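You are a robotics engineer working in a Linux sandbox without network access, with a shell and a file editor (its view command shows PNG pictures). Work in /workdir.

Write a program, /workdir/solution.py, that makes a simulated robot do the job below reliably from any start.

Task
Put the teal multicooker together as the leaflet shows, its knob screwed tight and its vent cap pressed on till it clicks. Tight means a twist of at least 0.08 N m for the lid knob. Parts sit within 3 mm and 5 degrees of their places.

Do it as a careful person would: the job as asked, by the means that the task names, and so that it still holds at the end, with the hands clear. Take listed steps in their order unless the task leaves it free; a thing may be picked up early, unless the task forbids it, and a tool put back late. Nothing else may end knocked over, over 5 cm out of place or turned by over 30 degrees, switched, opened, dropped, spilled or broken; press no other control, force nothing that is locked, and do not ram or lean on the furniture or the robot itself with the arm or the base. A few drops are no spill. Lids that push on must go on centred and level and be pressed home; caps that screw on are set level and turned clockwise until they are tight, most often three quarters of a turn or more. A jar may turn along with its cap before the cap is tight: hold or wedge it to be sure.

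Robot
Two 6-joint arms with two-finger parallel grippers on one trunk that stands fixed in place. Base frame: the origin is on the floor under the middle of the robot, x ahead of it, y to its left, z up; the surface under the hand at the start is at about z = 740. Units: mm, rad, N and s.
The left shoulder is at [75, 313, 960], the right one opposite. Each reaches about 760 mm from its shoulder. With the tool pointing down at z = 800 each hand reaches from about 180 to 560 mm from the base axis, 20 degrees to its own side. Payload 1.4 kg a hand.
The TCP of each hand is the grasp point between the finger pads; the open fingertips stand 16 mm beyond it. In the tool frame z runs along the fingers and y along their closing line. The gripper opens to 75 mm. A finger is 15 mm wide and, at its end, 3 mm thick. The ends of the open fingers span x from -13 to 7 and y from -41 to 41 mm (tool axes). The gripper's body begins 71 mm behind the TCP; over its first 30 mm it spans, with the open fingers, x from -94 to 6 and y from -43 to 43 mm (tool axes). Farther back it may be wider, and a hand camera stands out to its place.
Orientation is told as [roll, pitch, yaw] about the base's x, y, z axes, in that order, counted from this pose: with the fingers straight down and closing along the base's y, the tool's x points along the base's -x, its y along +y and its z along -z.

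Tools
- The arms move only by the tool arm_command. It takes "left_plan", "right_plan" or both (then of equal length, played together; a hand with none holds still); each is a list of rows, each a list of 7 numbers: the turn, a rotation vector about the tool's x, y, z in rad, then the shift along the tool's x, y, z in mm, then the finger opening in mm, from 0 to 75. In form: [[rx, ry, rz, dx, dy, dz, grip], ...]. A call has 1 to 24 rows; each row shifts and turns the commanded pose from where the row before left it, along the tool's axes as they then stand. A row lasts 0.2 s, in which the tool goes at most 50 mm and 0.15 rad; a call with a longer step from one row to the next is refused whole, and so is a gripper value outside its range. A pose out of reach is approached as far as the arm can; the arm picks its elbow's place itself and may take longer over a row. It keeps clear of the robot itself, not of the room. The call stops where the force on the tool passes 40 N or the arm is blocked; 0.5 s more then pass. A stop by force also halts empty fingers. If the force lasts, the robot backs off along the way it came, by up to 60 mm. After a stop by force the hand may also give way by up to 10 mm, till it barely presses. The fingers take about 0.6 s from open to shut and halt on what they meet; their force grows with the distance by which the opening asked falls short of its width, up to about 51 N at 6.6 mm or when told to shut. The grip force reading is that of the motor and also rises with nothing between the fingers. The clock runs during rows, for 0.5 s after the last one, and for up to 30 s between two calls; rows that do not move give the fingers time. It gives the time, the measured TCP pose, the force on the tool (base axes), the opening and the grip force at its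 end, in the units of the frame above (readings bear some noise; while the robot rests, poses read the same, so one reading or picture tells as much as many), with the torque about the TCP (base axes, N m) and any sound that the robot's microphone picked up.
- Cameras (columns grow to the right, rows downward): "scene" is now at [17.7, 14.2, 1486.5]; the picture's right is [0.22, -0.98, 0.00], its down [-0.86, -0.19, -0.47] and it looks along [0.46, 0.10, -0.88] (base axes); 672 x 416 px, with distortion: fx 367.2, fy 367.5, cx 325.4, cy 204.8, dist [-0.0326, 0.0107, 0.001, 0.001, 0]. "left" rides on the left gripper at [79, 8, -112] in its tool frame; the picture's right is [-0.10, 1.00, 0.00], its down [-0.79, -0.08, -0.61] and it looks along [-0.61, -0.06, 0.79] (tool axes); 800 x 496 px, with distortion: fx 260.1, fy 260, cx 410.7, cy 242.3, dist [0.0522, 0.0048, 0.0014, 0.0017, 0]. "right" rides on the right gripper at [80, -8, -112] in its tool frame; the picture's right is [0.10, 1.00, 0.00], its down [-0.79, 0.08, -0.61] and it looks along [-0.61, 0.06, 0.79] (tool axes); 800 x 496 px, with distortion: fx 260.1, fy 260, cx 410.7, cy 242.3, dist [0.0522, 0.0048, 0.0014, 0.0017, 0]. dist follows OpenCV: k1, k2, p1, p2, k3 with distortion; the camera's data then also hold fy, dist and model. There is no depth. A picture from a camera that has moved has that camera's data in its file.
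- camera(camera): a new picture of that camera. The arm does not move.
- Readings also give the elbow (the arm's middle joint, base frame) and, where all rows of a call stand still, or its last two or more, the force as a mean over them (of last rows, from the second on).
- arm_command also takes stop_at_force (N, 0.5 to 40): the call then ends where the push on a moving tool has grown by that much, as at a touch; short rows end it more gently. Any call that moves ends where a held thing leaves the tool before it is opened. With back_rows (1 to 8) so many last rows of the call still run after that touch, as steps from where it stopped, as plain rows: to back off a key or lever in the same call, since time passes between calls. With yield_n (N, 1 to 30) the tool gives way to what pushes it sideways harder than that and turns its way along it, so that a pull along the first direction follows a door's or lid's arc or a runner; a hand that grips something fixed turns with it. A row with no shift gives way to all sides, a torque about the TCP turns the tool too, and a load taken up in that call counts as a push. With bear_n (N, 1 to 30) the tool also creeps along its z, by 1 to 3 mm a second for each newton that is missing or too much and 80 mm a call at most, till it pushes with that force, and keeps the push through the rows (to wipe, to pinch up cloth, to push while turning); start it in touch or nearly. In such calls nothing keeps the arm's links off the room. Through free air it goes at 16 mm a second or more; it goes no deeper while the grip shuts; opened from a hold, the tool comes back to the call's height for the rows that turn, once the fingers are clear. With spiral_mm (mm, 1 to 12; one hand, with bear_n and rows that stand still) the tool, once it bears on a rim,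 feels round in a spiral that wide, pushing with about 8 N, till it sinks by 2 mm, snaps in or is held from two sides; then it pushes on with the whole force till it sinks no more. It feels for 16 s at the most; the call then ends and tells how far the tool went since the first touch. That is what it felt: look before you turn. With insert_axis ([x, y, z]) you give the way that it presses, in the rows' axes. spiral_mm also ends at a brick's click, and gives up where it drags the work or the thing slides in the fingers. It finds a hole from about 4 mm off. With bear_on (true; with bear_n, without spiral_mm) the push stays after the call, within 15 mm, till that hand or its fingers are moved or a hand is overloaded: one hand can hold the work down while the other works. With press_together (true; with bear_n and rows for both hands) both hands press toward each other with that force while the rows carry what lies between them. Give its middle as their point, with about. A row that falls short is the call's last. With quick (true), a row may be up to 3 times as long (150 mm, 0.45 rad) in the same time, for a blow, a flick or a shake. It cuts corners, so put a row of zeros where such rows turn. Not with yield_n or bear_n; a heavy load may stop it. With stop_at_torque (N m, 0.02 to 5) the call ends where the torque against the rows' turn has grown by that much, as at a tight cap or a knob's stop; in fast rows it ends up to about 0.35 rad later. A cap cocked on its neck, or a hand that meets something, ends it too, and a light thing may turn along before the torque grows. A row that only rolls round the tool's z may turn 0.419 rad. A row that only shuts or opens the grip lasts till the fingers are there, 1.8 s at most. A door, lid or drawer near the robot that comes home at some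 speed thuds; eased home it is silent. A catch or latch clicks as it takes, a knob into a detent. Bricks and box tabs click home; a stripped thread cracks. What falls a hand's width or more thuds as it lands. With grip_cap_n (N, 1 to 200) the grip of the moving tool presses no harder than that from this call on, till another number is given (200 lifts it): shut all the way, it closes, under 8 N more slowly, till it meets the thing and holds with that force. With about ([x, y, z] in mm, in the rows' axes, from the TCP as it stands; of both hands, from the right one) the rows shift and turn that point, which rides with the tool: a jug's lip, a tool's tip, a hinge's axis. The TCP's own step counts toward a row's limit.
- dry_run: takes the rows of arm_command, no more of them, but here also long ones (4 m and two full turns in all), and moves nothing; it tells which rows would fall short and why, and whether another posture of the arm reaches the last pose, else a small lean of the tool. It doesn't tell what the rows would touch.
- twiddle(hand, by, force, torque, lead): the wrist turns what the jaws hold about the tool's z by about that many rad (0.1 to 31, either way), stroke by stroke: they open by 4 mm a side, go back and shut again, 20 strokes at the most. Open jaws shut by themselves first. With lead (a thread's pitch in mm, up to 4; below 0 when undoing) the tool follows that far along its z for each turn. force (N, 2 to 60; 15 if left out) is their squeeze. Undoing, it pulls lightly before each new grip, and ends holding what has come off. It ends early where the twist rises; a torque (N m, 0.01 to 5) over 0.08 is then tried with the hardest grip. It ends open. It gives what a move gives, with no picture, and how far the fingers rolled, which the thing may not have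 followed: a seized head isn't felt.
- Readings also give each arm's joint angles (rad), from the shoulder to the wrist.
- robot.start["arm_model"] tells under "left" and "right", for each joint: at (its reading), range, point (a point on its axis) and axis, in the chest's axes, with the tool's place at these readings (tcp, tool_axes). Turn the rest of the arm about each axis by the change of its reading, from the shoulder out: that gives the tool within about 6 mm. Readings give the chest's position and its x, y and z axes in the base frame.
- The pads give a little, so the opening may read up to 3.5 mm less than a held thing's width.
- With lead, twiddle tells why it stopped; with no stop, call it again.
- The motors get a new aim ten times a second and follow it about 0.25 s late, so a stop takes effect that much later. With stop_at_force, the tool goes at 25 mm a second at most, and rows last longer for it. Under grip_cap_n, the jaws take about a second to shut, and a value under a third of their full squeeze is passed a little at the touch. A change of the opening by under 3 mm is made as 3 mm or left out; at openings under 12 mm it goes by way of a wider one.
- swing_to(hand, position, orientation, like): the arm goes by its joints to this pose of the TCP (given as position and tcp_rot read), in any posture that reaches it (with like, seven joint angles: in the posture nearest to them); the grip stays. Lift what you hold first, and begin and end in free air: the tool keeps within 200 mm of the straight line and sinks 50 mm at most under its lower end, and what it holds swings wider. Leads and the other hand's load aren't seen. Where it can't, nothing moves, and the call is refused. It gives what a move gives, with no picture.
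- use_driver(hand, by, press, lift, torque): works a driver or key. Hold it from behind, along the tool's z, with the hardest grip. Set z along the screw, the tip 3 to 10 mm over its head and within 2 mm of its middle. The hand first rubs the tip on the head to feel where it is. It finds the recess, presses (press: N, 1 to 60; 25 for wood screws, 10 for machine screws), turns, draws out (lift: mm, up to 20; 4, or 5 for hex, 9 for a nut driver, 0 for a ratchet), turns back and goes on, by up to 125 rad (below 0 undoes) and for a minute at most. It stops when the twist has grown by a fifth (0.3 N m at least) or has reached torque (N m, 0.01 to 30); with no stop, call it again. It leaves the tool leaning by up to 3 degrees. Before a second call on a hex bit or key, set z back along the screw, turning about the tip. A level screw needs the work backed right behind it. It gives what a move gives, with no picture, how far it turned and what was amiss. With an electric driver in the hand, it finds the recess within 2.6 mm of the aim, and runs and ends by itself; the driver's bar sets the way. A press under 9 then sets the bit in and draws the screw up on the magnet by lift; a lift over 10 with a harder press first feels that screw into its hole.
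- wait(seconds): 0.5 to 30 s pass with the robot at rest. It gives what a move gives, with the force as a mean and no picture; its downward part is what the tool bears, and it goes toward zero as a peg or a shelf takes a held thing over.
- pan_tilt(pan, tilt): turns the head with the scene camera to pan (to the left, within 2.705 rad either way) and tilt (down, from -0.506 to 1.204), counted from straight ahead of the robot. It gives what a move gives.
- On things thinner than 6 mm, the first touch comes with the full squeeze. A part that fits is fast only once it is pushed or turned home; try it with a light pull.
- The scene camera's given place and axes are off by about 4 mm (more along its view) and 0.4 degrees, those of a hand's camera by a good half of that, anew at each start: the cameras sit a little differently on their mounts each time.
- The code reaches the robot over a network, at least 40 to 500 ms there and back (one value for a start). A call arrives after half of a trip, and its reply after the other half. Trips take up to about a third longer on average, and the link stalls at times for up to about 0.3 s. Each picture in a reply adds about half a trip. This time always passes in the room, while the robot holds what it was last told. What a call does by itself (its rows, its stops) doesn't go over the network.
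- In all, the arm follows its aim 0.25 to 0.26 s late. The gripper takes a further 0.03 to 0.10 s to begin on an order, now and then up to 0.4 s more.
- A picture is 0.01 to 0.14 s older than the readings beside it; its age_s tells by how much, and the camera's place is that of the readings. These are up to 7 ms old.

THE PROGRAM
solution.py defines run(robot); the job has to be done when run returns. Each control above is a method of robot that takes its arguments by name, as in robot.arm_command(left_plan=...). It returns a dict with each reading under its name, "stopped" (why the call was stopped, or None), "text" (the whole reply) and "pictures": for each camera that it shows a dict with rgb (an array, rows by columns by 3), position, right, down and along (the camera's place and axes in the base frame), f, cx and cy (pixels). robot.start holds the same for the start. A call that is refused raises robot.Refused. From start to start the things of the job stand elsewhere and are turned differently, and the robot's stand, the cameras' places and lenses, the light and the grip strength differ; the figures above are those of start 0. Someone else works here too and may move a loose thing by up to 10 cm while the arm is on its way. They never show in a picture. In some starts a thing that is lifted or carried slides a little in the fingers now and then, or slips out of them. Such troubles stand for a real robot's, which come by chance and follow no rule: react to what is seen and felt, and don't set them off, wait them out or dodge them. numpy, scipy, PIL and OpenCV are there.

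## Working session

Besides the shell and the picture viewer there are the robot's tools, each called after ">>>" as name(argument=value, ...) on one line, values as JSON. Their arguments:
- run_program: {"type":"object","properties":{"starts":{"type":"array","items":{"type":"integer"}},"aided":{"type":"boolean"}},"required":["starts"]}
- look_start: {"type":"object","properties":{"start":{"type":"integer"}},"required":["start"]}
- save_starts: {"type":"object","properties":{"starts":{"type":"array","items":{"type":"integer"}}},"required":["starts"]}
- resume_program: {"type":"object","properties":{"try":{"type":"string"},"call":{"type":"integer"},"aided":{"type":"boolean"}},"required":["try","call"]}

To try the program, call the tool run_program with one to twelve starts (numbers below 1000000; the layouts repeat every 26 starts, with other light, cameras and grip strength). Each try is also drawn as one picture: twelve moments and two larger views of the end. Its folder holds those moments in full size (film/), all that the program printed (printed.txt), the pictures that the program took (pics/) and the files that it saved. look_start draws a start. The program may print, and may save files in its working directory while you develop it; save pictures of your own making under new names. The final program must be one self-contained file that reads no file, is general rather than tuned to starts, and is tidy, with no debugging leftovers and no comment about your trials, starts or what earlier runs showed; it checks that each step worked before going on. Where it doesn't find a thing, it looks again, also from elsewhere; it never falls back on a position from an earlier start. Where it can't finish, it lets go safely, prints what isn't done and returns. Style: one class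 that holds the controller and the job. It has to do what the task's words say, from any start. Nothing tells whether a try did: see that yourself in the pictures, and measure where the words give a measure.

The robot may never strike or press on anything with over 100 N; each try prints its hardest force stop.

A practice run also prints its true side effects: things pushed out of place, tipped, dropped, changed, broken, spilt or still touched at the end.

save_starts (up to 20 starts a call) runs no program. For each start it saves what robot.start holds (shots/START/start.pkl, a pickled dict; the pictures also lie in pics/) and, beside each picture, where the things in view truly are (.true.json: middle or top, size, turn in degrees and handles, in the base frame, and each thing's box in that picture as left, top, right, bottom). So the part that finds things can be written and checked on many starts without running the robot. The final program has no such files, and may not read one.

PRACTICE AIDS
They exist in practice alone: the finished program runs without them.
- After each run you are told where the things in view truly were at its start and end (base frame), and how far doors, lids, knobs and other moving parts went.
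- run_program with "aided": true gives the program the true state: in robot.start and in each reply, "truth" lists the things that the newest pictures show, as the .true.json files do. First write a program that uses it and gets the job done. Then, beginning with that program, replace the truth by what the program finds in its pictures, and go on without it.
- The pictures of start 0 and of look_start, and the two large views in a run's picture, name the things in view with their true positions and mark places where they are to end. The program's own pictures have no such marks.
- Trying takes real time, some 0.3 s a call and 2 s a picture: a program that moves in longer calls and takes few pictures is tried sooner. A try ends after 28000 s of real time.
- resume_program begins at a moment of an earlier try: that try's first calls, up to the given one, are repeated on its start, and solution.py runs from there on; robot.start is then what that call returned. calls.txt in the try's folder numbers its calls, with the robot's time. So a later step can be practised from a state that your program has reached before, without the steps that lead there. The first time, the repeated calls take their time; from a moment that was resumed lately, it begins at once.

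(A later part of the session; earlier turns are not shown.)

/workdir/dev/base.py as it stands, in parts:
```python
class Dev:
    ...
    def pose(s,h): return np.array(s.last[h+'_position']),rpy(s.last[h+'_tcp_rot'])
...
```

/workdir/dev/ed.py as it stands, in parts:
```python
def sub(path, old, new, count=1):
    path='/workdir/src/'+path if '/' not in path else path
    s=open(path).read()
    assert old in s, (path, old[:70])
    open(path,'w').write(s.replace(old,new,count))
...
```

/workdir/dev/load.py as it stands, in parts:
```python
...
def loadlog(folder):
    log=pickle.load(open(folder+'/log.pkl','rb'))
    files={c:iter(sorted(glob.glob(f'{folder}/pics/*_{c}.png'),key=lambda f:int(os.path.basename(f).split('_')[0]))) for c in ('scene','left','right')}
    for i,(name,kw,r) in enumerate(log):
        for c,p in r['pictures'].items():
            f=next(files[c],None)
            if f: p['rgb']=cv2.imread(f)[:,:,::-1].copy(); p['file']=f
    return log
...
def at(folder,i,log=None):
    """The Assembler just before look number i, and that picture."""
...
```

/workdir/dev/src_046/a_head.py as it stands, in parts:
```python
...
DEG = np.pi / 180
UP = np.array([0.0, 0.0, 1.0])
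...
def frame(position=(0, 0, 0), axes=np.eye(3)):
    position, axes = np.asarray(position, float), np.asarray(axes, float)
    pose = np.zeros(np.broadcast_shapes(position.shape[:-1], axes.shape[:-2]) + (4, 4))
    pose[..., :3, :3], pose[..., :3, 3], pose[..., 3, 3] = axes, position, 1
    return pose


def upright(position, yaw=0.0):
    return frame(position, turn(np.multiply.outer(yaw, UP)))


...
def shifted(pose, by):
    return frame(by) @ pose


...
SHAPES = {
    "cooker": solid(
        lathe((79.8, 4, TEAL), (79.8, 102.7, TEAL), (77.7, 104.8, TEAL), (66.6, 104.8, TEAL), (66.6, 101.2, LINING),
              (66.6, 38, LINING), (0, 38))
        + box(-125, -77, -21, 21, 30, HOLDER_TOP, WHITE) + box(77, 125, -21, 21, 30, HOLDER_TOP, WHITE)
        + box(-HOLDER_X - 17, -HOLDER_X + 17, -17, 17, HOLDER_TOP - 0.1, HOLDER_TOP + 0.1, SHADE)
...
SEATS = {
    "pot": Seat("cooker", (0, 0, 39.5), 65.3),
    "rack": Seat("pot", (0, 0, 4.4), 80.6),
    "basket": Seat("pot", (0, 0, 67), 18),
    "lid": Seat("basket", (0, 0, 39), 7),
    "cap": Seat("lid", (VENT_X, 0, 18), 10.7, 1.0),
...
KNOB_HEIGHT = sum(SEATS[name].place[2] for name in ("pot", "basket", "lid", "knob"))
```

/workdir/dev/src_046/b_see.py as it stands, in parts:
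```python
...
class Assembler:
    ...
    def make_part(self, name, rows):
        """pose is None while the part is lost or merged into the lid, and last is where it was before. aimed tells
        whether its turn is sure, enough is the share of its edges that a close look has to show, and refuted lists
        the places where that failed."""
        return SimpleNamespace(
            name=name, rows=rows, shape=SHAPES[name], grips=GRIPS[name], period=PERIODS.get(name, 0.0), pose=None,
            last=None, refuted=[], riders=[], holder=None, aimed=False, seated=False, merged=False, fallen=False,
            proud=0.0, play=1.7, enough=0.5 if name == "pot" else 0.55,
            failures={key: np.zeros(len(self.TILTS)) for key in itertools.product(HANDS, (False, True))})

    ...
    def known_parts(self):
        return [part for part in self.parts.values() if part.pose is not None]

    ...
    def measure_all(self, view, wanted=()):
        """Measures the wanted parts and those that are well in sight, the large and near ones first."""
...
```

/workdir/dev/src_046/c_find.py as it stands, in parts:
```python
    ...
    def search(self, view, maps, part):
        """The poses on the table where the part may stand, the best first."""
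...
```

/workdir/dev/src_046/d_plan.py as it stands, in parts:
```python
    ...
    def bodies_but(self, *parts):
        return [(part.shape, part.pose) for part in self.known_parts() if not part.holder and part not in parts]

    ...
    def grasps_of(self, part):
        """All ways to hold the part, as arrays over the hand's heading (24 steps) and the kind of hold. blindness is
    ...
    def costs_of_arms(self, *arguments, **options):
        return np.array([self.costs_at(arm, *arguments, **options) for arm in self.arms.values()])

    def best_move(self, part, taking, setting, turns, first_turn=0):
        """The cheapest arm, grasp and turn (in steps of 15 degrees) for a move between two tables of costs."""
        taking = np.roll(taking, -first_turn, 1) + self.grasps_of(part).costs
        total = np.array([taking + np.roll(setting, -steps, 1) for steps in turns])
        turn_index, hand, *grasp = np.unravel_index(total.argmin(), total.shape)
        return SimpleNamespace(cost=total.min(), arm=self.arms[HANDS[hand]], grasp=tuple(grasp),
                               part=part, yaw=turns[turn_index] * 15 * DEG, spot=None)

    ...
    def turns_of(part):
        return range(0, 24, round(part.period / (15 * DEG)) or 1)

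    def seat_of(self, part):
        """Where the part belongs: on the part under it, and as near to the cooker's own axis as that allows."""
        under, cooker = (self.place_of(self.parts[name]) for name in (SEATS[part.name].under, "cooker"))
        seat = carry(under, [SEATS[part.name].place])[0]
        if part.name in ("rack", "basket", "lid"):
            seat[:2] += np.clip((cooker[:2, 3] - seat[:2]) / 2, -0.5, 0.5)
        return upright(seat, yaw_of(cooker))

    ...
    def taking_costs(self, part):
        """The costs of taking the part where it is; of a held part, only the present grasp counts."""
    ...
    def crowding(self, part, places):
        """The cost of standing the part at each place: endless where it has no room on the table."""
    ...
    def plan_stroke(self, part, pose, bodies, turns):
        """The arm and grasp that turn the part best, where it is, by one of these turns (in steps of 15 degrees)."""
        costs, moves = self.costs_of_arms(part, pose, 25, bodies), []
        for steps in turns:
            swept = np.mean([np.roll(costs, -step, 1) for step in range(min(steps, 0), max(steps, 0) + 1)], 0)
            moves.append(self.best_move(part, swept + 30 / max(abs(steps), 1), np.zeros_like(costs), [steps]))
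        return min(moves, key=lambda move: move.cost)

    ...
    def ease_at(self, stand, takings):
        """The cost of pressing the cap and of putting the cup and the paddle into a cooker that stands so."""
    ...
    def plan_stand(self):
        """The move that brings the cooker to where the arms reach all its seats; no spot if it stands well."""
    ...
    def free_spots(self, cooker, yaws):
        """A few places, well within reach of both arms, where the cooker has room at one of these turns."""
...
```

```bash
cd /workdir; grep -h END runs/046_start*/trace.txt | sed -E 's/ +/ /g' | cut -c1-200; grep -E "RECOVER|TAKE|FOUND|FRONT|STAND|FORGET" runs/046_start306/trace.txt | sed -E 's/ +/ /g' | cut -c1-170 | head -32; cat src/d_plan.py
```

```text
516 END pot[0.5 +0] rac[1.5 +1] bas[1.1 +0] lid[0.5 +0 y+0] cap[0.5 +0] kno[0.5 +0] cup[0.5 +0 y+0] pad[1.1 +0 y+0]
546 END pot[1.5 +0] rac[1.5 +1] bas[1.5 +0] lid[2.0 +0 y+0] cap[1.5 +0] kno[2.0 +0] cup[0.6 +0 y+0] pad[2.4 +0 y+0]
571 END pot[1.7 +0] rac[2.0 +1] bas[0.8 +0] lid[0.7 +0 y+0] cap[0.3 +0] kno[0.7 +0] cup[0.9 +0 y+0] pad[0.7 +0 y+0]
530 END pot[0.9 +0] rac[0.9 +1] bas[0.8 +0] lid[1.4 +0 y+0] cap[0.8 +0] kno[1.4 +0] cup[1.9 +0 y+0] pad[0.5 +0 y+0]
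514 END pot[0.8 +0] rac[1.1 +1] bas[0.3 +0] lid[1.3 +0 y+0] cap[1.3 +0] kno[1.3 +0] cup[0.1 +0 y+0] pad[1.5 +0 y+0]
524 END pot[1.5 +0] rac[1.5 +1] bas[0.6 +0] lid[1.5 +0 y+0] cap[0.9 +0] kno[1.5 +0] cup[0.9 +0 y+0] pad[1.4 +0 y+1]
420 END pot[1.9 +0] rac[1.7 +1] bas[1.4 +0] lid[2.5 +0 y+0] cap[1.3 +0] kno[2.5 +0] cup[193.7 -35 y+28] pad[203.2 -35 y-24]
536 END pot[0.8 +0] rac[2.1 +1] bas[0.3 +0] lid[1.3 +0 y+0] cap[0.7 +0] kno[1.3 +0] cup[1.2 +0 y+0] pad[1.1 +0 y+0]
515 END pot[1.1 +0] rac[1.8 +1] bas[2.5 +0] lid[1.8 +0 y+0] cap[1.9 +0] kno[1.8 +0] cup[0.5 +0 y+0] pad[0.5 +0 y+0]
538 END pot[0.7 +0] rac[1.5 +1] bas[0.5 +0] lid[2.5 +0 y+0] cap[2.6 +0] kno[2.5 +0] cup[0.5 +0 y+0] pad[1.9 +0 y+1]
515 END pot[0.8 +0] rac[1.6 +1] bas[0.8 +0] lid[0.9 +0 y+0] cap[0.4 +0] kno[0.9 +0] cup[1.5 +0 y+0] pad[1.0 +0 y+0]
524 END pot[1.5 +0] rac[2.0 +1] bas[0.7 +0] lid[0.7 +0 y+0] cap[0.9 +0] kno[0.7 +0] cup[1.1 +0 y+0] pad[1.0 +0 y+0]
 4 FOUND scene rack [506. -90.9 740. ] yaw 0 share 0.98 [525.0, -85.0, 765.0]
 4 FOUND scene lid [ 348.2 -128.6 740. ] yaw -1 share 0.82 [367.0, -125.0, 763.0]
 4 FOUND scene pot [290.4 392.1 740. ] yaw 0 share 0.67 [303.0, 395.0, 782.0]
 4 FRONT scene 27 yaw -166 -165.0
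 4 FOUND scene cooker [440.9 121.5 740. ] yaw -166 share 0.84 [458.0, 129.0, 792.0]
 4 FOUND scene basket [525.3 350.5 740. ] yaw 0 share 0.79 [540.0, 355.0, 763.0]
 4 FOUND scene knob [ 329.4 -275.2 740. ] yaw -0 share 1.00 [347.0, -273.0, 755.0]
 4 FOUND scene cap [ 487.2 -244.7 740. ] yaw 0 share 0.85 [506.0, -243.0, 749.0]
 4 FOUND scene cup [409.6 399.2 740. ] yaw 46 share 0.98 [423.0, 401.0, 766.0]
 4 FOUND scene paddle [422.1 303.7 740. ] yaw 176 share 0.78 [436.0, 307.0, 807.0]
 4 TAKE cooker left cost 28.2 heading 195 kind 1 tilt 8 spot [330. 140.] yaw 105 t 56
 6 FRONT left 26 yaw -165 -165.0
 9 FORGET cooker
 9 RECOVER Setback: the cooker isn't where it was.
 12 FRONT scene 28 yaw -164 -164.0
 12 FOUND scene cooker [368.7 206.7 740. ] yaw -164 share 0.60 [392.0, 194.0, 792.0]
 13 FRONT scene 61 yaw -164 -164.0
 13 TAKE pot left cost 1.8 heading 60 kind 0 tilt 8 spot None yaw 90 t 107
 27 FRONT left 101 yaw -164 -164.0
 50 TAKE rack left cost 3.3 heading 315 kind 0 tilt 32 spot None yaw 180 t 120
 88 TAKE basket left cost 1.2 heading 15 kind 1 tilt 16 spot None yaw 135 t 128
124 TAKE lid left cost 4.8 heading 240 kind 0 tilt 24 spot None yaw 0 t 136
131 TAKE lid left cost 1.1 heading 180 kind 0 tilt 24 spot None yaw 0 t 137
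169 TAKE cap right cost 3.5 heading 15 kind 0 tilt 32 spot None yaw 210 t 144
204 TAKE cap left cost 1.4 heading 330 kind 0 tilt 8 spot None yaw 0 t 151
227 TAKE knob left cost 3.5 heading 300 kind 0 tilt 46 spot None yaw 210 t 154
260 TAKE knob left cost 3.6 heading 15 kind 0 tilt 16 spot None yaw -165 t 157
275 TAKE knob left cost 3.6 heading 180 kind 0 tilt 16 spot None yaw -165 t 160
291 TAKE knob left cost 3.6 heading 345 kind 0 tilt 16 spot None yaw -165 t 163
307 TAKE knob left cost 3.6 heading 150 kind 0 tilt 16 spot None yaw -165 t 166
321 TAKE knob left cost 3.6 heading 315 kind 0 tilt 16 spot None yaw -165 t 169
335 TAKE knob left cost 3.6 heading 120 kind 0 tilt 16 spot None yaw -165 t 172

    # ------------------------------------------------------------ planning

    # Balls (x, y, z, radius) that cover a finger, whose pad is at y = 0, and the rest of the hand.
    FINGER_BALLS = np.array(
        [(x, thick / 2, z, max(thick / 2, 2.5))
         for z, back, thick in ((13.5, -9, 4), (8, -13, 5), (2, -17, 6), (-6, -23, 8), (-16, -32, 11),
                                (-28, -47, 17), (-43, -78, 24), (-58, -90, 26))
         for x in np.linspace(7 - max(thick / 2, 2.5), back + max(thick / 2, 2.5), 3 + (z < -20))])
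    HAND_BALLS = np.array(
        [(x, y, -79, 18) for x in (-78, -43, -8) for y in (-30, 0, 30)]
        + [(-44, 0, z, 36) for z in (-110, -140, -170)]
        + [(x, 0, -125, 12) for x in (5, 30, 55)] + [(89, y, -123, 21) for y in (-12, 12)], float)
    TILTS = np.array([-24, -16, -8, 0, 8, 16, 24, 32, 40, 46, 51, 60]) * DEG

    def hand_balls(self, gap):
        finger = self.FINGER_BALLS + [0, gap / 2, 0, 0]
        return np.vstack([finger, finger * [1, -1, 1, 1], self.HAND_BALLS])

    def balls_of(self, arm, joints, gap):
        """Middles and radii of balls that cover the hand, wrist and forearm at these joint readings."""
        links, hand = self.true_links(arm, joints), self.hand_balls(gap)
        groups = [(5, hand[:, :3], hand[:, 3]), (4, [(-35, 0, -5), (-62, 0, -5)], [38, 38]),
                  (2, np.outer(np.linspace(0, arm.lengths[1], 6), UP), [58, 48, 36, 32, 32, 42])]
        return (np.concatenate([carry(links[..., k, :, :], points) for k, points, _ in groups], -2),
                np.concatenate([radii for _, _, radii in groups]))

    def bodies_but(self, *parts):
        return [(part.shape, part.pose) for part in self.known_parts() if not part.holder and part not in parts]

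    @staticmethod
    def gaps_to(bodies, balls, radii):
        """The least gap between each set of balls and the bodies, up to about 60 mm."""
        gaps, radii = np.full(balls.shape[:-1], 60.0), np.broadcast_to(radii, balls.shape[:-1])
        for shape, pose in bodies:
            local = carry(invert(pose), balls)
            near = (norm(local - shape.middle) - radii < shape.size + 60) & (local[..., 2] - radii < shape.height + 60)
            gaps[near] = np.minimum(gaps[near], distance_to(shape, local[near]) - radii[near])
        return gaps.min(-1)

    def gaps_to_room(self, balls, radii):
        """The least gap to the wall, the counter, the leaflets behind the parts and the robot's own plate."""
        x, y, z = np.moveaxis(balls, -1, 0)
        table = self.bounds
        back = max([table.front + 412] + [pose[0, 3] + 35 for _, pose in self.bodies_but()])
        gaps = [y - table.right + 10,
                np.maximum(table.left + 25 - y, z - 935), np.maximum(table.left + 80 - y, z - 1200),
                np.maximum(back + 0.15 * (z - TABLE_Z) - x, z - 1020), np.maximum(x - 178, z - 913)]
        return (np.min(gaps, 0) - radii).min(-1)

    def strain(self, arm, joints):
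        """The cost of a posture: high near a joint's end or a straight elbow, endless beyond."""
        low, high = self.limits_of(arm)
        margin = np.minimum(joints - low, high - joints)
        margin[..., 2] = np.minimum(margin[..., 2], (joints[..., 2] - arm.zeros[2] - 0.2) / 2.5)
        with np.errstate(invalid="ignore"):
            return np.where(margin.min(-1) > 0.05, 4 * np.exp(-np.maximum(margin, 0) / 0.1).sum(-1), np.inf)

    def grasps_of(self, part):
        """All ways to hold the part, as arrays over the hand's heading (24 steps) and the kind of hold. blindness is
        the cost of having the camera so steep over the part that it hardly sees the foot."""
        grips, sides, tilts = zip(*[(grip, side, tilt) for grip in part.grips
                                    for side in ((-1, 1) if grip.radius else (1,)) for tilt in self.TILTS])
        ahead = np.array([frame((0, side * grip.radius, grip.height), turn((0, -tilt, 0)) @ FINGERS_DOWN) @ frame(-PAD)
                          for grip, side, tilt in zip(grips, sides, tilts)])
        costs = np.array([[grip.cost if heading in grip.headings else np.inf for grip in grips]
                          for heading in range(0, 360, 15)])
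        costs[:, [grip.radius > 0 and tilt < -20 * DEG for grip, tilt in zip(grips, tilts)]] = np.inf
        askew = np.array(tilts) / DEG - [grip.tilt for grip in grips]
        return SimpleNamespace(tools=upright((0, 0, 0), np.arange(24) * 15 * DEG)[:, None] @ ahead, grips=grips,
                               costs=costs + (askew / 22) ** 2, blindness=(np.minimum(askew + 10, 0) / 9) ** 2)

    def costs_at(self, arm, part, pose, rise, bodies, setting=False):
        """For each grasp, the cost of having the hand on the part at this pose and so much above it."""
        grasps = self.grasps_of(part)
        joints = np.array([self.joints_to_reach(arm, shifted(pose, up * UP) @ grasps.tools)
                           for up in (0, rise / 2, rise)])
        costs = self.strain(arm, joints).max(0) + np.resize(part.failures[arm.hand, setting], len(grasps.grips))
        costs += np.nan_to_num(0.25 * joints[0, ..., 5] ** 2 + 1.5 * (joints[0, ..., 4] - np.pi / 2) ** 2)
        gaps = np.array([grip.width + 8 if setting else grip.opening for grip in grasps.grips])
        for gap in np.unique(gaps):
            tried = np.isfinite(costs) & (gaps == gap)
            if tried.any():
                balls, radii = self.balls_of(arm, joints[:, tried], gap)
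                things = self.gaps_to(bodies, balls, radii).min(0) - (0 if setting else 3)
                room = self.gaps_to_room(balls, radii).min(0)
                floor = (balls[..., 2] - radii - TABLE_Z).min((0, 2))
                blocked = (things < 0) | (floor < 0.5) | (room < -12)
                costs[tried] += np.where(blocked, np.inf, 4 * np.exp(-things / 5) + 4 * np.exp(-room / 10))
        if setting:
            costs += grasps.blindness
        else:
            sight = carry(pose @ grasps.tools[np.isfinite(costs)], np.linspace(arm.mount[:3, 3], PAD, 10)[:7])
            costs[np.isfinite(costs)] += 3 * (self.gaps_to(bodies, sight, 0.0) < 8)
        return costs

    def costs_of_arms(self, *arguments, **options):
        return np.array([self.costs_at(arm, *arguments, **options) for arm in self.arms.values()])

    def best_move(self, part, taking, setting, turns, first_turn=0):
        """The cheapest arm, grasp and turn (in steps of 15 degrees) for a move between two tables of costs."""
        taking = np.roll(taking, -first_turn, 1) + self.grasps_of(part).costs
        total = np.array([taking + np.roll(setting, -steps, 1) for steps in turns])
        turn_index, hand, *grasp = np.unravel_index(total.argmin(), total.shape)
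        return SimpleNamespace(cost=total.min(), arm=self.arms[HANDS[hand]], grasp=tuple(grasp),
                               part=part, yaw=turns[turn_index] * 15 * DEG, spot=None)

    @staticmethod
    def turns_of(part):
        return range(0, 24, round(part.period / (15 * DEG)) or 1)

    def seat_of(self, part):
        """Where the part belongs: on the part under it, and as near to the cooker's own axis as that allows."""
        under, cooker = (self.place_of(self.parts[name]) for name in (SEATS[part.name].under, "cooker"))
        seat = carry(under, [SEATS[part.name].place])[0]
        if part.name in ("rack", "basket", "lid"):
            seat[:2] += np.clip((cooker[:2, 3] - seat[:2]) / 2, -0.5, 0.5)
        return upright(seat, yaw_of(cooker))

    def lift_of(self, part):
        """How far the part has to rise to come free."""
        place = self.place_of(part)[:3, 3]
        if part.name in SEATS and place[2] > TABLE_Z + 20 and self.parts[SEATS[part.name].under].pose is not None:
            return max(self.seat_of(part)[2, 3] + SEATS[part.name].entry - place[2], 0) + 18
        return 22.0

    @staticmethod
    def hover_of(part):
        """How far above its grasp the hand stops to look."""
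        return part.shape.height - part.grips[0].height + 40

    def taking_costs(self, part):
        """The costs of taking the part where it is; of a held part, only the present grasp counts."""
        grasps = self.grasps_of(part)
        if part.pose is None:
            return np.full((len(HANDS), *grasps.costs.shape), np.inf)
        if not part.holder:
            rise = max(self.hover_of(part), self.lift_of(part))
            return self.costs_of_arms(part, part.pose, rise, self.bodies_but(part))
        misfit = norm((part.pose @ grasps.tools - np.eye(4))[..., :3, :] * [50, 50, 50, 1]).sum(-1) + grasps.costs / 100
        present = misfit == misfit.min()
        return np.array([np.where(present & (arm is part.holder), 0, np.inf) for arm in self.arms.values()])

    def crowding(self, part, places):
        """The cost of standing the part at each place: endless where it has no room on the table."""
        points = carry(places, part.shape.corners)
        gaps = np.minimum(self.gaps_to(self.bodies_but(part), points * [1, 1, 0] + (TABLE_Z + 10) * UP, 0.0),
                          self.gaps_to(self.bodies_but(part), points, 0.0))
        edge = points[..., part.shape.corners[:, 2] < 20, 0].min(-1) - self.bounds.front
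        inside = np.array([self.overlaps(part, place) for place in places])
        costs = 8 * np.exp(-gaps / 18) + 4 * np.exp(-np.abs(edge) / 15)
        return np.where((gaps > 12) & (edge > 10) & ~inside, costs, np.inf)

    RELAY_COST, CAP_PUSH, KNOB_PUSH = 7.0, 34.0, 12.0

    def plan_relay(self, part, taking, seating):
        """The best move to a place on the table from where the part can be taken anew."""
        spots = upright(table_grid(self.bounds.front + np.arange(40, 300, 35), range(-420, 421, 35)))
        crowding, best = self.crowding(part, spots), SimpleNamespace(cost=np.inf)
        reaches = np.array([norm(spots[:, :2, 3] - arm.base[:2]) for arm in self.arms.values()])
        takers, seaters = (np.isfinite(table).any((1, 2)) for table in (taking, seating))
        far = sum(np.abs(reaches[able] - 340).min(0, initial=1e4) for able in (takers, seaters))
        tried = []
        for index in np.argsort(crowding + far / 40):
            spot = spots[index]
            if len(tried) < 14 and np.isfinite(crowding[index]) and all(norm(spot[:2, 3] - t) > 60 for t in tried):
                tried.append(spot[:2, 3])
                there = self.costs_of_arms(part, spot, self.hover_of(part), self.bodies_but(part))
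                for steps in range(round(part.period / (15 * DEG)) or 1):
                    move = self.best_move(part, taking, there, (np.array(self.turns_of(part)) + steps) % 24)
                    move.cost += self.best_move(part, there, seating, self.turns_of(part), steps).cost
                    move.cost, move.spot = move.cost + crowding[index] + self.RELAY_COST, spot
                    turned = spot[None] @ upright((0, 0, 0), move.yaw)
                    if move.cost < best.cost and np.isfinite(self.crowding(part, turned)):
                        best = move
        return best

    def plan(self, part, direct=True):
        """The part's next move: to its seat or, where that is much easier, first to another place on the table."""
        taking = self.taking_costs(part)
        seating = self.costs_of_arms(part, self.seat_of(part), SEATS[part.name].entry + 20, self.bodies_but(part),
                                     setting=True)
        move = self.best_move(part, taking, seating + (0 if direct else np.inf), self.turns_of(part))
        if move.cost > seating.min() + 2 * self.RELAY_COST:
            move = min(move, self.plan_relay(part, taking, seating), key=lambda move: move.cost)
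        if np.isfinite(move.cost):
            return move
        if direct and not part.holder and not np.isfinite(taking + self.grasps_of(part).costs).any():
            return self.plan_clearing(part)
        raise Setback(f"there is no way to move the {part.name}")

    def plan_clearing(self, part):
        """The move that takes away a neighbour which keeps the hands from the part."""
        for other in self.known_parts():
            if other.name in SEATS and other is not part and not other.seated:
                costs = self.costs_of_arms(part, part.pose, self.hover_of(part), self.bodies_but(part, other))
                if np.isfinite(costs + self.grasps_of(part).costs).any():
                    return self.plan(other, direct=False)
        raise Setback(f"no hand reaches the {part.name}")

    def plan_stroke(self, part, pose, bodies, turns):
        """The arm and grasp that turn the part best, where it is, by one of these turns (in steps of 15 degrees)."""
        costs, moves = self.costs_of_arms(part, pose, 25, bodies), []
        for steps in turns:
            swept = np.mean([np.roll(costs, -step, 1) for step in range(min(steps, 0), max(steps, 0) + 1)], 0)
            moves.append(self.best_move(part, swept + 30 / max(abs(steps), 1), np.zeros_like(costs), [steps]))
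        return min(moves, key=lambda move: move.cost)

    def plan_press(self, pose, bodies):
        """The arm and grasp that can best press the cap down at this pose."""
        cap = self.parts["cap"]
        costs = self.costs_of_arms(cap, pose, 25, bodies)
        for table, arm in zip(costs, self.arms.values()):
            able = np.isfinite(table)
            if able.any():
                joints = self.joints_to_reach(arm, pose @ self.grasps_of(cap).tools[able])
                table[able] += np.maximum(self.CAP_PUSH - self.hardest_push(arm, joints), 0)
        return self.best_move(cap, costs, np.zeros_like(costs), [0])

    def ease_at(self, stand, takings):
        """The cost of pressing the cap and of putting the cup and the paddle into a cooker that stands so."""
        places = {"cooker": stand}
        for name, seat in SEATS.items():
            places[name] = places[seat.under] @ frame(seat.place)
        stack = [(SHAPES[name], places[name]) for name in ("cooker", "basket", "lid", "knob", "cap")]
        cost = 2 * self.plan_press(places["cap"], stack[:3]).cost
        for name, taking in takings.items():
            part = self.parts[name]
            seating = self.costs_of_arms(part, places[name], SEATS[name].entry + 20, stack, setting=True)
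            cost += min(self.best_move(part, taking, seating, self.turns_of(part)).cost,
                        (seating + self.grasps_of(part).costs).min() + 2 * self.RELAY_COST)
        return cost

    def plan_stand(self):
        """The move that brings the cooker to where the arms reach all its seats; no spot if it stands well."""
        cooker = self.parts["cooker"]
        takings = {name: self.taking_costs(self.parts[name]) for name in ("cup", "paddle")}
        taking, pose = self.taking_costs(cooker), self.place_of(cooker)

        def knob_cost(spot):
            return 2 * self.plan_stroke(self.parts["knob"], shifted(spot, KNOB_HEIGHT * UP), [], (-4, -6, -9)).cost

        staying = np.inf if cooker.holder else knob_cost(pose) + self.ease_at(pose, takings) - 12
        best, yaws = SimpleNamespace(cost=staying, spot=None), np.arange(24) * 15 * DEG
        for spot in self.free_spots(cooker, yaws):
            crowding, cost = self.crowding(cooker, spot @ upright((0, 0, 0), yaws)), knob_cost(spot)
            there = self.costs_of_arms(cooker, spot, 22, self.bodies_but(cooker))
            for steps in range(self.random.integers(2), 24, 2):
                move = self.best_move(cooker, taking, there, [steps])
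                move.cost, move.spot = move.cost / 2 + cost + crowding[steps], spot
                if move.cost < best.cost:
                    move.cost += self.ease_at(spot @ upright((0, 0, 0), move.yaw), takings)
                    best = min(best, move, key=lambda move: move.cost)
        return best

    def free_spots(self, cooker, yaws):
        """A few places, well within reach of both arms, where the cooker has room at one of these turns."""
        places = table_grid(max(self.bounds.front + 105, 330) + np.arange(0, 161, 10), range(-170, 171, 10))
        reach = np.min([norm((places - arm.base)[:, :2]) for arm in self.arms.values()], 0)
        found = []
        for place in places[np.argsort(np.maximum(reach, 350) + np.abs(places[:, 1]) / 8)]:
            wanted = len(found) < 10 and all(norm(place - other) > 35 for other in found)
            if wanted and not self.overlaps(cooker, upright(place)):
                if np.isfinite(self.crowding(cooker, upright(place, yaws))).any():
                    found.append(place)
        return [upright(place) for place in found]

    def way_cost(self, arm, path, bodies):
        """The cost of a way through joint readings (length, nearness to things, a held part's tilt and height and the
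        loose parts under it), the share of that which is risk, and how far it cuts into the room that it should keep.
        """
        joints = along(path, np.linspace(0, 1, 49))
        tools = self.true_links(arm, joints)[:, 5]
        lengths = norm(np.diff(tools[:, :3, 3], axis=0)) + 80 * norm(np.diff(joints, axis=0))
        balls, radii = self.balls_of(arm, joints, max(arm.gap, arm.opening))
        risk = 0.0
        if arm.held:
            places = tools @ arm.held.pose
            tilts = np.arccos(np.minimum(places[:, 2, 2], 1))
            risk += ((tilts.max() - max(tilts[0], tilts[-1])) / (15 * DEG)) ** 2
            risk += (places[:, 2, 3].max() - places[[0, -1], 2, 3].max()) / 12
            for part in self.known_parts():
                if part.name in SEATS and not part.seated and not part.holder:
                    over = norm((places[1:] - part.pose)[:, :2, 3]) < arm.held.shape.girth + part.shape.girth + 10
                    risk += lengths @ over / 60
            balls = np.concatenate([balls, carry(places, arm.held.shape.corners[::2])], 1)
            radii = np.r_[radii, np.zeros(balls.shape[1] - len(radii))]
        gaps = np.array([self.gaps_to(bodies, balls, radii), self.gaps_to_room(balls, radii) + 10,
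                         (balls[..., 2] - radii - TABLE_Z).min(1)])
        cut = max(0, (np.minimum(gaps[:, [0, -1]].min(1), 15) - 2 - gaps.min(1)).max())
        risk += lengths @ np.exp((22 - gaps[:, 1:]) / 8).sum(0) / 30 + 20 * cut
        return SimpleNamespace(cost=lengths.sum() / 100 + risk, risk=risk, cut=cut, path=path)

    def route(self, arm, goal):
        """Joint waypoints to the goal, by way of a point over each end, that keep clear of everything."""
        bodies, ends, (low, high) = self.bodies_but(), np.array([arm.joints, goal]), self.limits_of(arm)
        tools, offsets = self.true_links(arm, ends)[:, 5], np.zeros((2, 3))
        best = self.way_cost(arm, ends, bodies)
        for attempt in range(600):
            searched = attempt >= (100 if arm.held else 25) or best.path is ends
            if searched and best.risk < 0.3 + attempt / 40 or attempt > 200 and not best.cut:
                break
            wide = min(60 + attempt, 200)
            fresh = self.random.uniform([-wide, -wide, 0], [60, wide, 260], (2, 3))
            fresh *= self.random.uniform(0, 1.2, (2, 1))
            changed = offsets + self.random.normal(0, [25, 25, 40], (2, 3))
            tried = np.where(self.random.random((2, 1)) < 0.3, offsets, changed if attempt % 2 else fresh)
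            vias = self.joints_to_reach(arm, frame(tried) @ tools)
            vias[:, 3:] = np.clip(vias[:, 3:], low[3:] + 0.1, high[3:] - 0.1)
            if np.isfinite(self.strain(arm, vias)).all():
                way = self.way_cost(arm, np.vstack([ends[0], vias, ends[1]]), bodies)
                if way.cost < best.cost:
                    best, offsets = way, tried
        if best.cut > 6:
            raise Setback(f"there is no clear way for the {arm.hand} arm")
        return best.path[1:]
```

View /workdir/runs/046_start306/film.png

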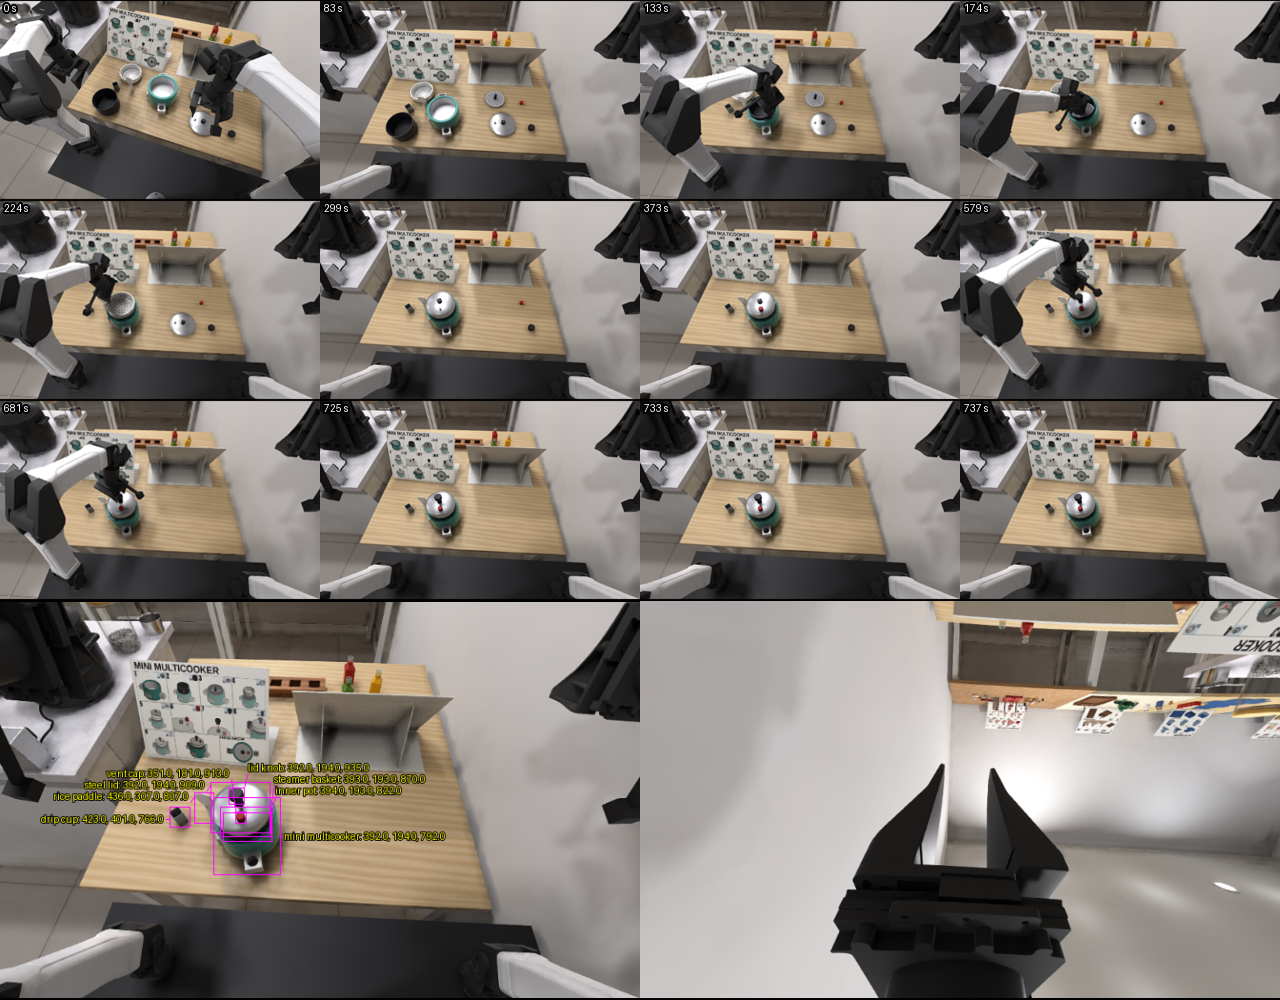

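```bash
cd /workdir; cat > dev/t61.py <<'EOF'
exec(open('/workdir/dev/load.py').read())
F='/workdir/runs/046_start306'; log=loadlog(F)
looks=[i for i,(n,k,r) in enumerate(log) if n=='camera']
for i in (13,looks[-3]):
    A,v=at(F,i,log); A.measure_all(v); P=A.parts; c=P['cooker']
    print(i,{p.name:p.pose[:2,3].round().tolist() for p in A.known_parts()})
    takings={n:A.taking_costs(P[n]) for n in ('cup','paddle')}
    print(' take',{n:(t+A.grasps_of(P[n]).costs).min((1,2)) for n,t in takings.items()})
    if i==13:
        t=A.taking_costs(c); print(' cooker take',(t+A.grasps_of(c).costs).min((1,2)),'ease',A.ease_at(c.pose,takings), 'knob',2*A.plan_stroke(P['knob'],shifted(c.pose,KNOB_HEIGHT*UP),[],(-4,-6,-9)).cost)
        print(' spots',[s[:2,3].tolist() for s in A.free_spots(c,np.arange(24)*15*DEG)])
        m=A.plan_stand(); print(' stand',m.cost,m.spot)
        places={'cooker':c.pose}
        for name,seat in SEATS.items(): places[name]=places[seat.under]@frame(seat.place)
        stack=[(SHAPES[n],places[n]) for n in ('cooker','basket','lid','knob','cap')]
        for n in ('cup','paddle'):
            s=A.costs_of_arms(P[n],places[n],SEATS[n].entry+20,stack,setting=True)+A.grasps_of(P[n]).costs; print('  seat',n,s.min((1,2)),np.isfinite(s).sum((1,2)))
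    else:
        for n in ('cup','paddle'):
            for ex in ((),('cup','paddle')):
                s=A.costs_of_arms(P[n],A.seat_of(P[n]),SEATS[n].entry+20,A.bodies_but(P[n],*[P[e] for e in ex]),setting=True)+A.grasps_of(P[n]).costs; print('  seat',n,ex,s.min((1,2)),np.isfinite(s).sum((1,2)))
EOF
python3 dev/t61.py
```

```text
13 {'cooker': [369.0, 207.0], 'pot': [278.0, 413.0], 'rack': [498.0, -70.0], 'basket': [515.0, 371.0], 'lid': [340.0, -110.0], 'cap': [478.0, -225.0], 'knob': [321.0, -258.0], 'cup': [398.0, 420.0], 'paddle': [411.0, 323.0]}
 take {'cup': array([1.6, inf]), 'paddle': array([0.6, inf])}
 cooker take [0.1 1.6] ease 30.91518606302101 knob 7.491296180516589
 spots [[330.0, 80.0], [350.0, 110.0], [330.0, 140.0], [370.0, 140.0], [350.0, 170.0], [390.0, 170.0], [370.0, 80.0], [390.0, 110.0], [410.0, 140.0], [430.0, 170.0]]
 stand 26.406482243537603 None
  seat cup [26.8  inf] [2 0]
  seat paddle [0.4 1.8] [78 33]
418 {'cooker': [373.0, 199.0], 'pot': [374.0, 199.0], 'rack': [373.0, 199.0], 'basket': [374.0, 199.0], 'lid': [373.0, 200.0], 'cup': [402.0, 409.0], 'paddle': [416.0, 314.0]}
 take {'cup': array([ 1., inf]), 'paddle': array([1.6, inf])}
  seat cup () [inf inf] [0 0]
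  seat cup ('cup', 'paddle') [inf inf] [0 0]
  seat paddle () [0.3 1.8] [71 34]
  seat paddle ('cup', 'paddle') [0.3 1.8] [71 34]
```

```bash
cd /workdir; cat > dev/t62.py <<'EOF'
exec(open('/workdir/dev/load.py').read())
F='/workdir/runs/046_start306'; log=loadlog(F)
A,v=at(F,13,log); A.measure_all(v); P=A.parts; c=P['cooker']
takings={n:A.taking_costs(P[n]) for n in ('cup','paddle')}; taking=A.taking_costs(c); yaws=np.arange(24)*15*DEG
def seats(stand):
    places={'cooker':stand}
    for name,seat in SEATS.items(): places[name]=places[seat.under]@frame(seat.place)
    stack=[(SHAPES[n],places[n]) for n in ('cooker','basket','lid','knob','cap')]
    return [round(float((A.costs_of_arms(P[n],places[n],SEATS[n].entry+20,stack,setting=True)+A.grasps_of(P[n]).costs).min()),1) for n in ('cup','paddle')]
out=[]
for spot in A.free_spots(c,yaws)[:5]:
    crowd=A.crowding(c,spot@upright((0,0,0),yaws)); kc=2*A.plan_stroke(P['knob'],shifted(spot,KNOB_HEIGHT*UP),[],(-4,-6,-9)).cost
    there=A.costs_of_arms(c,spot,22,A.bodies_but(c))
    for steps in range(0,24,2):
        m=A.best_move(c,taking,there,[steps])
        if np.isfinite(m.cost+crowd[steps]):
            st=spot@upright((0,0,0),m.yaw); e=A.ease_at(st,takings)
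            out.append((round(float(m.cost/2+kc+crowd[steps]+e),1),spot[:2,3].tolist(),steps*15,'move %.1f knob %.1f crowd %.1f ease %.1f'%(m.cost/2,kc,crowd[steps],e),seats(st)))
for o in sorted(out)[:10]: print(o)
EOF
time python3 dev/t62.py; echo; for d in runs/046_start* runs/044_start*; do echo "$(basename $d) $(grep -E 'TAKE (cooker|cup|paddle)' $d/trace.txt | sed -E 's/.*TAKE ([a-z]*) (l|r)[a-z]* cost ([0-9.]*).*spot (None|\[[^]]*\]).*/\1 \2 \3 \4;/; s/None//; s/ +/ /g' | tr '\n' ' ')"; done | cut -c1-220
```

```text
(28.5, [330.0, 140.0], 90, 'move 0.3 knob 7.5 crowd 0.5 ease 20.2', [1.9, 0.1])
(28.6, [330.0, 140.0], 120, 'move 0.2 knob 7.5 crowd 0.4 ease 20.6', [2.8, 0.3])
(28.8, [370.0, 140.0], 90, 'move 0.2 knob 7.5 crowd 0.5 ease 20.5', [2.0, 0.2])
(29.0, [350.0, 170.0], 120, 'move 0.2 knob 7.5 crowd 0.4 ease 21.0', [3.1, 0.2])
(29.1, [350.0, 110.0], 120, 'move 0.1 knob 7.5 crowd 0.7 ease 20.7', [2.9, 0.3])
(29.1, [370.0, 140.0], 120, 'move 0.1 knob 7.5 crowd 0.3 ease 21.2', [3.3, 0.3])
(29.3, [350.0, 170.0], 90, 'move 0.2 knob 7.5 crowd 1.1 ease 20.4', [1.9, 0.1])
(29.4, [370.0, 140.0], 60, 'move 0.3 knob 7.5 crowd 0.5 ease 21.0', [1.6, 0.3])
(30.0, [350.0, 110.0], 90, 'move 0.2 knob 7.5 crowd 1.9 ease 20.3', [2.0, 0.2])
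(30.2, [370.0, 140.0], 300, 'move 0.3 knob 7.5 crowd 0.3 ease 22.1', [2.5, 0.8])

046_start300 cup l 15.8 [460. 315.]; cup l 2.7 ; paddle l 2.0 ; 
046_start301 cooker l 19.7 [350. 170.]; cup l 3.9 ; paddle l 1.7 ; 
046_start302 cooker l 30.6 [370. 80.]; cup l 3.1 ; paddle l 25.1 [325. -70.]; 
046_start303 cooker l 28.2 [330. 40.]; cup l 12.9 [ 357.5 -140. ]; cup l 17.4 [ 357.5 -140. ]; cup r 2.3 ; paddle l 0.5 ; 
046_start304 cooker l 25.1 [330. -40.]; cup l 13.8 ; paddle l 3.2 ; 
046_start305 cooker l 18.3 [370. 140.]; cooker l 18.3 [360. 160.]; cup l 2.9 ; paddle l 1.7 ; 
046_start306 cooker l 28.2 [330. 140.]; 
046_start307 cooker l 18.7 [370. 20.]; cup l 4.3 ; paddle l 1.4 ; 
046_start308 cooker l 20.7 [350. 110.]; cup l 5.7 ; paddle l 1.1 ; 
046_start309 cooker l 16.6 [350. 110.]; cup l 3.5 ; paddle l 0.8 ; 
046_start310 cooker l 16.4 [350. 110.]; cup l 3.2 ; paddle l 0.9 ; 
046_start311 cup l 4.5 ; paddle l 1.1 ; 
044_start229 cooker l 18.2 [360. 20.]; cup l 3.0 ; paddle l 2.0 ; 
044_start244 cooker l 65.3 [487.5 100. ]; cup l 5.8 ; paddle l 1.2 ; paddle l 3.8 ; 
044_start261 cooker l 19.0 [417.5 170. ]; cup l 3.3 ; paddle l 1.5 ; paddle l 8.1 ; 
044_start263 cooker l 20.5 [417.5 60. ]; cup l 9.8 [ 422.5 -140. ]; cup r 2.0 ; paddle l 2.3 ; paddle l 2.4 ; paddle l 3.2 ; paddle l 3.5 ; 
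044_start264 cooker l 18.9 [367.5 140. ]; cup l 2.9 ; paddle l 2.4 ; paddle l 2.8 ; 
044_start266 cooker l 31.6 [330. -80.]; cup l 3.3 ; paddle r 6.5 ; 
044_start268 cooker l 37.5 [397.5 120. ]; cup l 2.2 ; paddle l 9.3 ; paddle l 11.3 ; paddle l 2.7 ; paddle l 13.0 [372.5 420. ]; paddle l 2.6 ; 
044_start272 cooker l 20.7 [362.5 90. ]; cup l 2.6 ; paddle l 5.9 ; 
044_start275 cooker l 19.6 [370. 140.]; cooker l 20.2 [370. 140.]; cup l 2.8 ; paddle l 1.9 ; 
044_start277 cooker l 20.4 [330. 40.]; cup l 8.1 ; cup l 24.8 [465. 385.]; cup l 6.2 ; paddle l 0.8 ; 
044_start280 cooker l 24.0 [370. 140.]; cup l 2.9 ; paddle l 1.6 ; paddle l 2.4 ; 
044_start284 cooker l 16.7 [350. 110.]; cup l 3.2 ; paddle l 0.8 ; 
real	0m50.924s
user	0m45.388s
sys	0m3.606s
```

```bash
cd /workdir; python3 - <<'EOF'
exec(open('dev/ed.py').read())
sub('d_plan.py','''        """The cost of pressing the cap and of putting the cup and the paddle into a cooker that stands so."""''',
'''        """The cost of pressing the cap and of putting the cup and the paddle into a cooker that stands so. A seat that
        is barely reached weighs far more than a part that has to be taken twice."""''')
sub('d_plan.py','''            cost += min(self.best_move(part, taking, seating, self.turns_of(part)).cost,
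                        (seating + self.grasps_of(part).costs).min() + 2 * self.RELAY_COST)
''','''            easiest = (seating + self.grasps_of(part).costs).min()
            cost += min(self.best_move(part, taking, seating, self.turns_of(part)).cost, easiest + 2 * self.RELAY_COST)
            cost += 3 * max(easiest - 5, 0)
''')
EOF
python3 dev/t61.py | grep stand; for d in runs/046_start*; do echo "$(basename $d): $(grep 'CENTRED lid' $d/trace.txt | sed -E 's/CENTRED lid //; s/ +/ /g; s/\] \[[^]]*\]$/]/' | tr '\n' ';')"; done | cut -c1-300; awk '/TAKE lid/{n++; buf=""} {buf=buf"\n"$0} /TAKE cup/{print buf; exit}' runs/046_start309/trace.txt | sed -E 's/ +/ /g' | cut -c1-400
```

```text
 stand 28.478664684652518 [[  1.   0.   0. 330.]
046_start300: 389 False [-2.5 0.1] true [-2.5 -1. ];404 True [ 0.3 -0.3] true [0.5 0. ];515 True [0.8 0.3] true [0.5 0. ];
046_start301: 457 False [2.1 1.8] true [0.6 3.4];472 True [-1. 0.8] true [-1.4 1.4];545 True [-1. 1.8] true [-1.4 1.4];
046_start302: 483 False [-2.2 -1.4] true [-2.4 -3.6];499 True [0.5 0.6] true [0.6 0.4];570 True [1. 0.7] true [0.6 0.4];
046_start303: 399 False [-3.2 -1.9] true [-3.6 -2.6];418 True [0.4 0.4] true [0.4 1.4];529 True [1.1 0.5] true [0.4 1.4];
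046_start304: 412 False [-3.1 -0.6] true [-3.8 -0.3];428 True [ 0.2 -1.2] true [ 0.2 -1.3];513 True [ 1.1 -1. ] true [ 0.2 -1.3];
046_start305: 408 False [0.5 0.1] true [1.6 3.4];425 True [-0.9 1.7] true [-1.4 2.4];505 False [-0.7 2.5] true [-1.4 2.4];523 True [-0.9 -0.4] true [-1.4 0.4];
046_start306: 397 False [ 2.8 -1.9] true [3.3 0.4];411 True [-0.8 0.9] true [-0.7 2.4];
046_start307: 446 False [-3.1 -1.3] true [-2.2 -2.8];462 True [0.1 1.2] true [-0.2 1.2];535 True [0.8 1.6] true [-0.2 1.2];
046_start308: 415 False [0.7 3.3] true [-0.5 3. ];430 True [-0.8 -0. ] true [-1.5 0. ];514 True [-0.1 1. ] true [-1.5 1. ];
046_start309: 422 False [-1.9 -2.3] true [-1.4 -3.6];437 True [0.1 1.5] true [0.6 2.4];516 False [1.2 2.8] true [0.6 2.4];537 True [-1.5 -0.2] true [-2.4 -0.6];
046_start310: 422 False [-2.5 -0.8] true [-2.4 -1.6];444 True [ 0.6 -0.6] true [ 0.6 -0.6];514 True [0.9 0.1] true [ 0.6 -0.6];
046_start311: 426 False [-3.2 -0.4] true [-3.5 -1.6];441 True [0.6 0.3] true [0.5 0.4];523 True [1.5 0.7] true [0.5 0.4];

422 TAKE lid left cost 6.3 heading 90 kind 0 tilt 16 spot None yaw 75 t 140
423 travel left [ 54.6 20.7 159.8 112.3 178.2 -48.4] bias [ 1.8 3.7 -10.5 8.7 -3. 1.7]
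424 look left coo0.76 lid0.93 bas1.00 | lid [350.9 105.7 886.8] off [-0.7 -1.9 0.3] tilt 0.1 yaw -77.3 ERR [ 1.9 -1.3 9.7] ttilt 0 dyaw 0
425 slide l miss [0. 1.5 2.2] bias [ 3 5 -7 3 -1 1] push -0.0 
426 look left coo0.71 lid0.94 bas0.99 | lid [351. 106.1 886.8] off [-0.6 -1.9 0.3] tilt 0.1 yaw -77.3 ERR [ 2.1 -0.9 9.7] ttilt 0 dyaw 0
427 slide l miss [-0.4 -0.5 0.7] bias [ 0 4 -4 0 3 -1] push -0.0 
428 fingers 0 33.0
429 look left coo0.81 lid0.89 bas1.00 | lid [351.6 105.9 887.5] off [-0.2 -1.8 1. ] tilt 0.2 yaw -76.5 inhand [14. 0.2 64.2] [-0.1 -0.2 -0.9] ERR [ 2.6 -1. 10.5] ttilt 0 dyaw 1
430 slide l miss [-1.1 -1.9 -1.2] bias [-2 5 -7 3 1 -1] push 1.0 off [ 0.4 -0.9 0.8] tilt 0.2 yaw -76.8 
431 slide l miss [ 0.9 -0.7 -0.9] bias [-1 3 -8 7 -4 9] push 1.0 off [2.4 0.3 1.1] tilt 0.2 yaw -39.2 
432 slide l miss [-0.3 0.7 -0.6] bias [ 1 2 -8 6 -6 10] push 1.0 off [1.2 1.7 1.4] tilt 0.3 yaw 0.0 
433 slide l miss [-0.1 0.1 -0.6] bias [ 0 1 -8 5 -4 5] push 1.0 off [1.4 1.2 1.4] tilt 0.1 yaw 0.5 
433 LETGO
434 slide l miss [-0.6 -0. -0.3] bias [ 0 1 -8 5 -4 5] push -0.0 off [0.8 1.1 1.1] tilt 0.3 yaw 0.4 
435 fingers 46.0 46.0
437 look left coo0.85 lid0.90 bas0.99 pad0.93 cup0.93 | cooker [353. 108.6 740. ] ERR [ 2.5 -2.1 2.4] ttilt 0 dyaw 0 | basket [352.5 108.3 847.5] off [ 0.4 -0.2 0.4] tilt 0.1 yaw 0.0 ERR [ 1.5 -3.6 0.5] ttilt 0 | lid [353.1 110.1 886.6] off [0.4 1.6 0. ] tilt 0.1 yaw -0.1 ERR [ 2.1 -2.8 9.5] ttilt 0 dyaw 0
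437 CENTRED lid True [0.1 1.5] true [0.6 2.4] [0.6 0.4]
439 look scene coo0.75 lid0.84 bas1.00 pad0.95 cup0.95 
439 TAKE cup left cost 3.5 heading 270 kind 0 tilt 40 spot None yaw 90 t 143
```

```bash
cd /workdir; cat > dev/t63.py <<'EOF'
import glob,re,sys,numpy as np
np.set_printoptions(precision=2,suppress=True,linewidth=200)
R={'lid0':[],'lidhand':[],'lidscene':[],'rack':[]}
for run in sys.argv[1:]:
  for f in glob.glob(f'/workdir/runs/{run}_start*/trace.txt'):
    last='';first=True
    for l in open(f):
        m=re.search(r' look (\w+)',l)
        if m: last=m.group(1)
        m=re.search(r'CENTRED (\w+) (\w+) \[([^\]]*)\] true \[([^\]]*)\]',l)
        if m:
            e,t=(np.array(m.group(k).split(),float) for k in (3,4))
            if np.abs(t).max()>6: continue
            k='rack' if m.group(1)=='rack' else 'lid0' if first else 'lidscene' if last=='scene' else 'lidhand'
            if m.group(1)=='lid': first=False
            R[k].append(np.r_[e,t,m.group(2)=='True'])
for k,v in R.items():
    v=np.array(v); o=''
    for a in (0,1):
        c=np.polyfit(v[:,a],v[:,2+a],1); o+=' %s: slope %.2f off %+.2f res %.2f'%('xy'[a],*c,np.std(v[:,2+a]-np.polyval(c,v[:,a])))
    ok=v[:,4]>0
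    print(k,len(v),o)
    if ok.any():
        e,t=np.hypot(*v[ok,:2].T),np.hypot(*v[ok,2:4].T)
        print('   ',[(lo,int(((e>=lo)&(e<lo+.4)).sum()),round(float(t[(e>=lo)&(e<lo+.4)].mean()),1),round(float(t[(e>=lo)&(e<lo+.4)].max()),1)) for lo in (0,.4,.8,1.2,1.6,2.0) if ((e>=lo)&(e<lo+.4)).any()])
EOF
python3 dev/t63.py 038 039 042 044 046
```

```text
lid0 49  x: slope 1.07 off +0.03 res 0.69 y: slope 1.16 off -0.11 res 1.12
lidhand 54  x: slope 0.93 off -0.11 res 0.47 y: slope 1.16 off +0.16 res 0.51
    [(0, 5, 0.8, 1.1), (0.4, 13, 0.8, 1.5), (0.8, 16, 1.4, 2.8), (1.2, 15, 1.5, 2.5), (1.6, 2, 2.6, 2.8)]
lidscene 52  x: slope 0.82 off -0.54 res 0.49 y: slope 0.67 off -0.01 res 0.61
    [(0, 3, 1.1, 1.2), (0.4, 3, 0.5, 0.7), (0.8, 19, 1.0, 1.8), (1.2, 10, 1.2, 2.5), (1.6, 8, 1.2, 2.0), (2.0, 3, 1.6, 2.0)]
rack 57  x: slope 0.82 off -0.54 res 0.52 y: slope 0.97 off +0.04 res 0.60
    [(0, 2, 1.7, 2.2), (0.4, 11, 1.3, 2.0), (0.8, 12, 1.2, 2.2), (1.2, 18, 1.7, 2.5), (1.6, 6, 2.0, 2.5)]
```

```bash
cd /workdir; python3 - <<'EOF'
exec(open('dev/ed.py').read())
sub('a_head.py','''proud=0.0, play=1.7, enough''','''proud=0.0, play=1.2 if name == "lid" else 1.7, enough''')
sub('a_head.py','''        whether its turn is sure, enough is the share of its edges that a close look has to show, and refuted lists
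        the places where that failed."""''','''        whether its turn is sure, play is how far off centre it may sit, enough is the share of its edges that a close
        look has to show, and refuted lists the places where that failed."""''')
EOF
awk 'length>120' src/*.py; rm -rf dev/src_047; cp -r src dev/src_047; ./mk.sh dev/rec.py dev/dbg.py dev/p10.py
```

```text
2117 solution.py
Traceback (most recent call last):
  File "<stdin>", line 2, in <module>
  File "<string>", line 4, in sub
AssertionError: ('/workdir/src/a_head.py', 'proud=0.0, play=1.7, enough')
```

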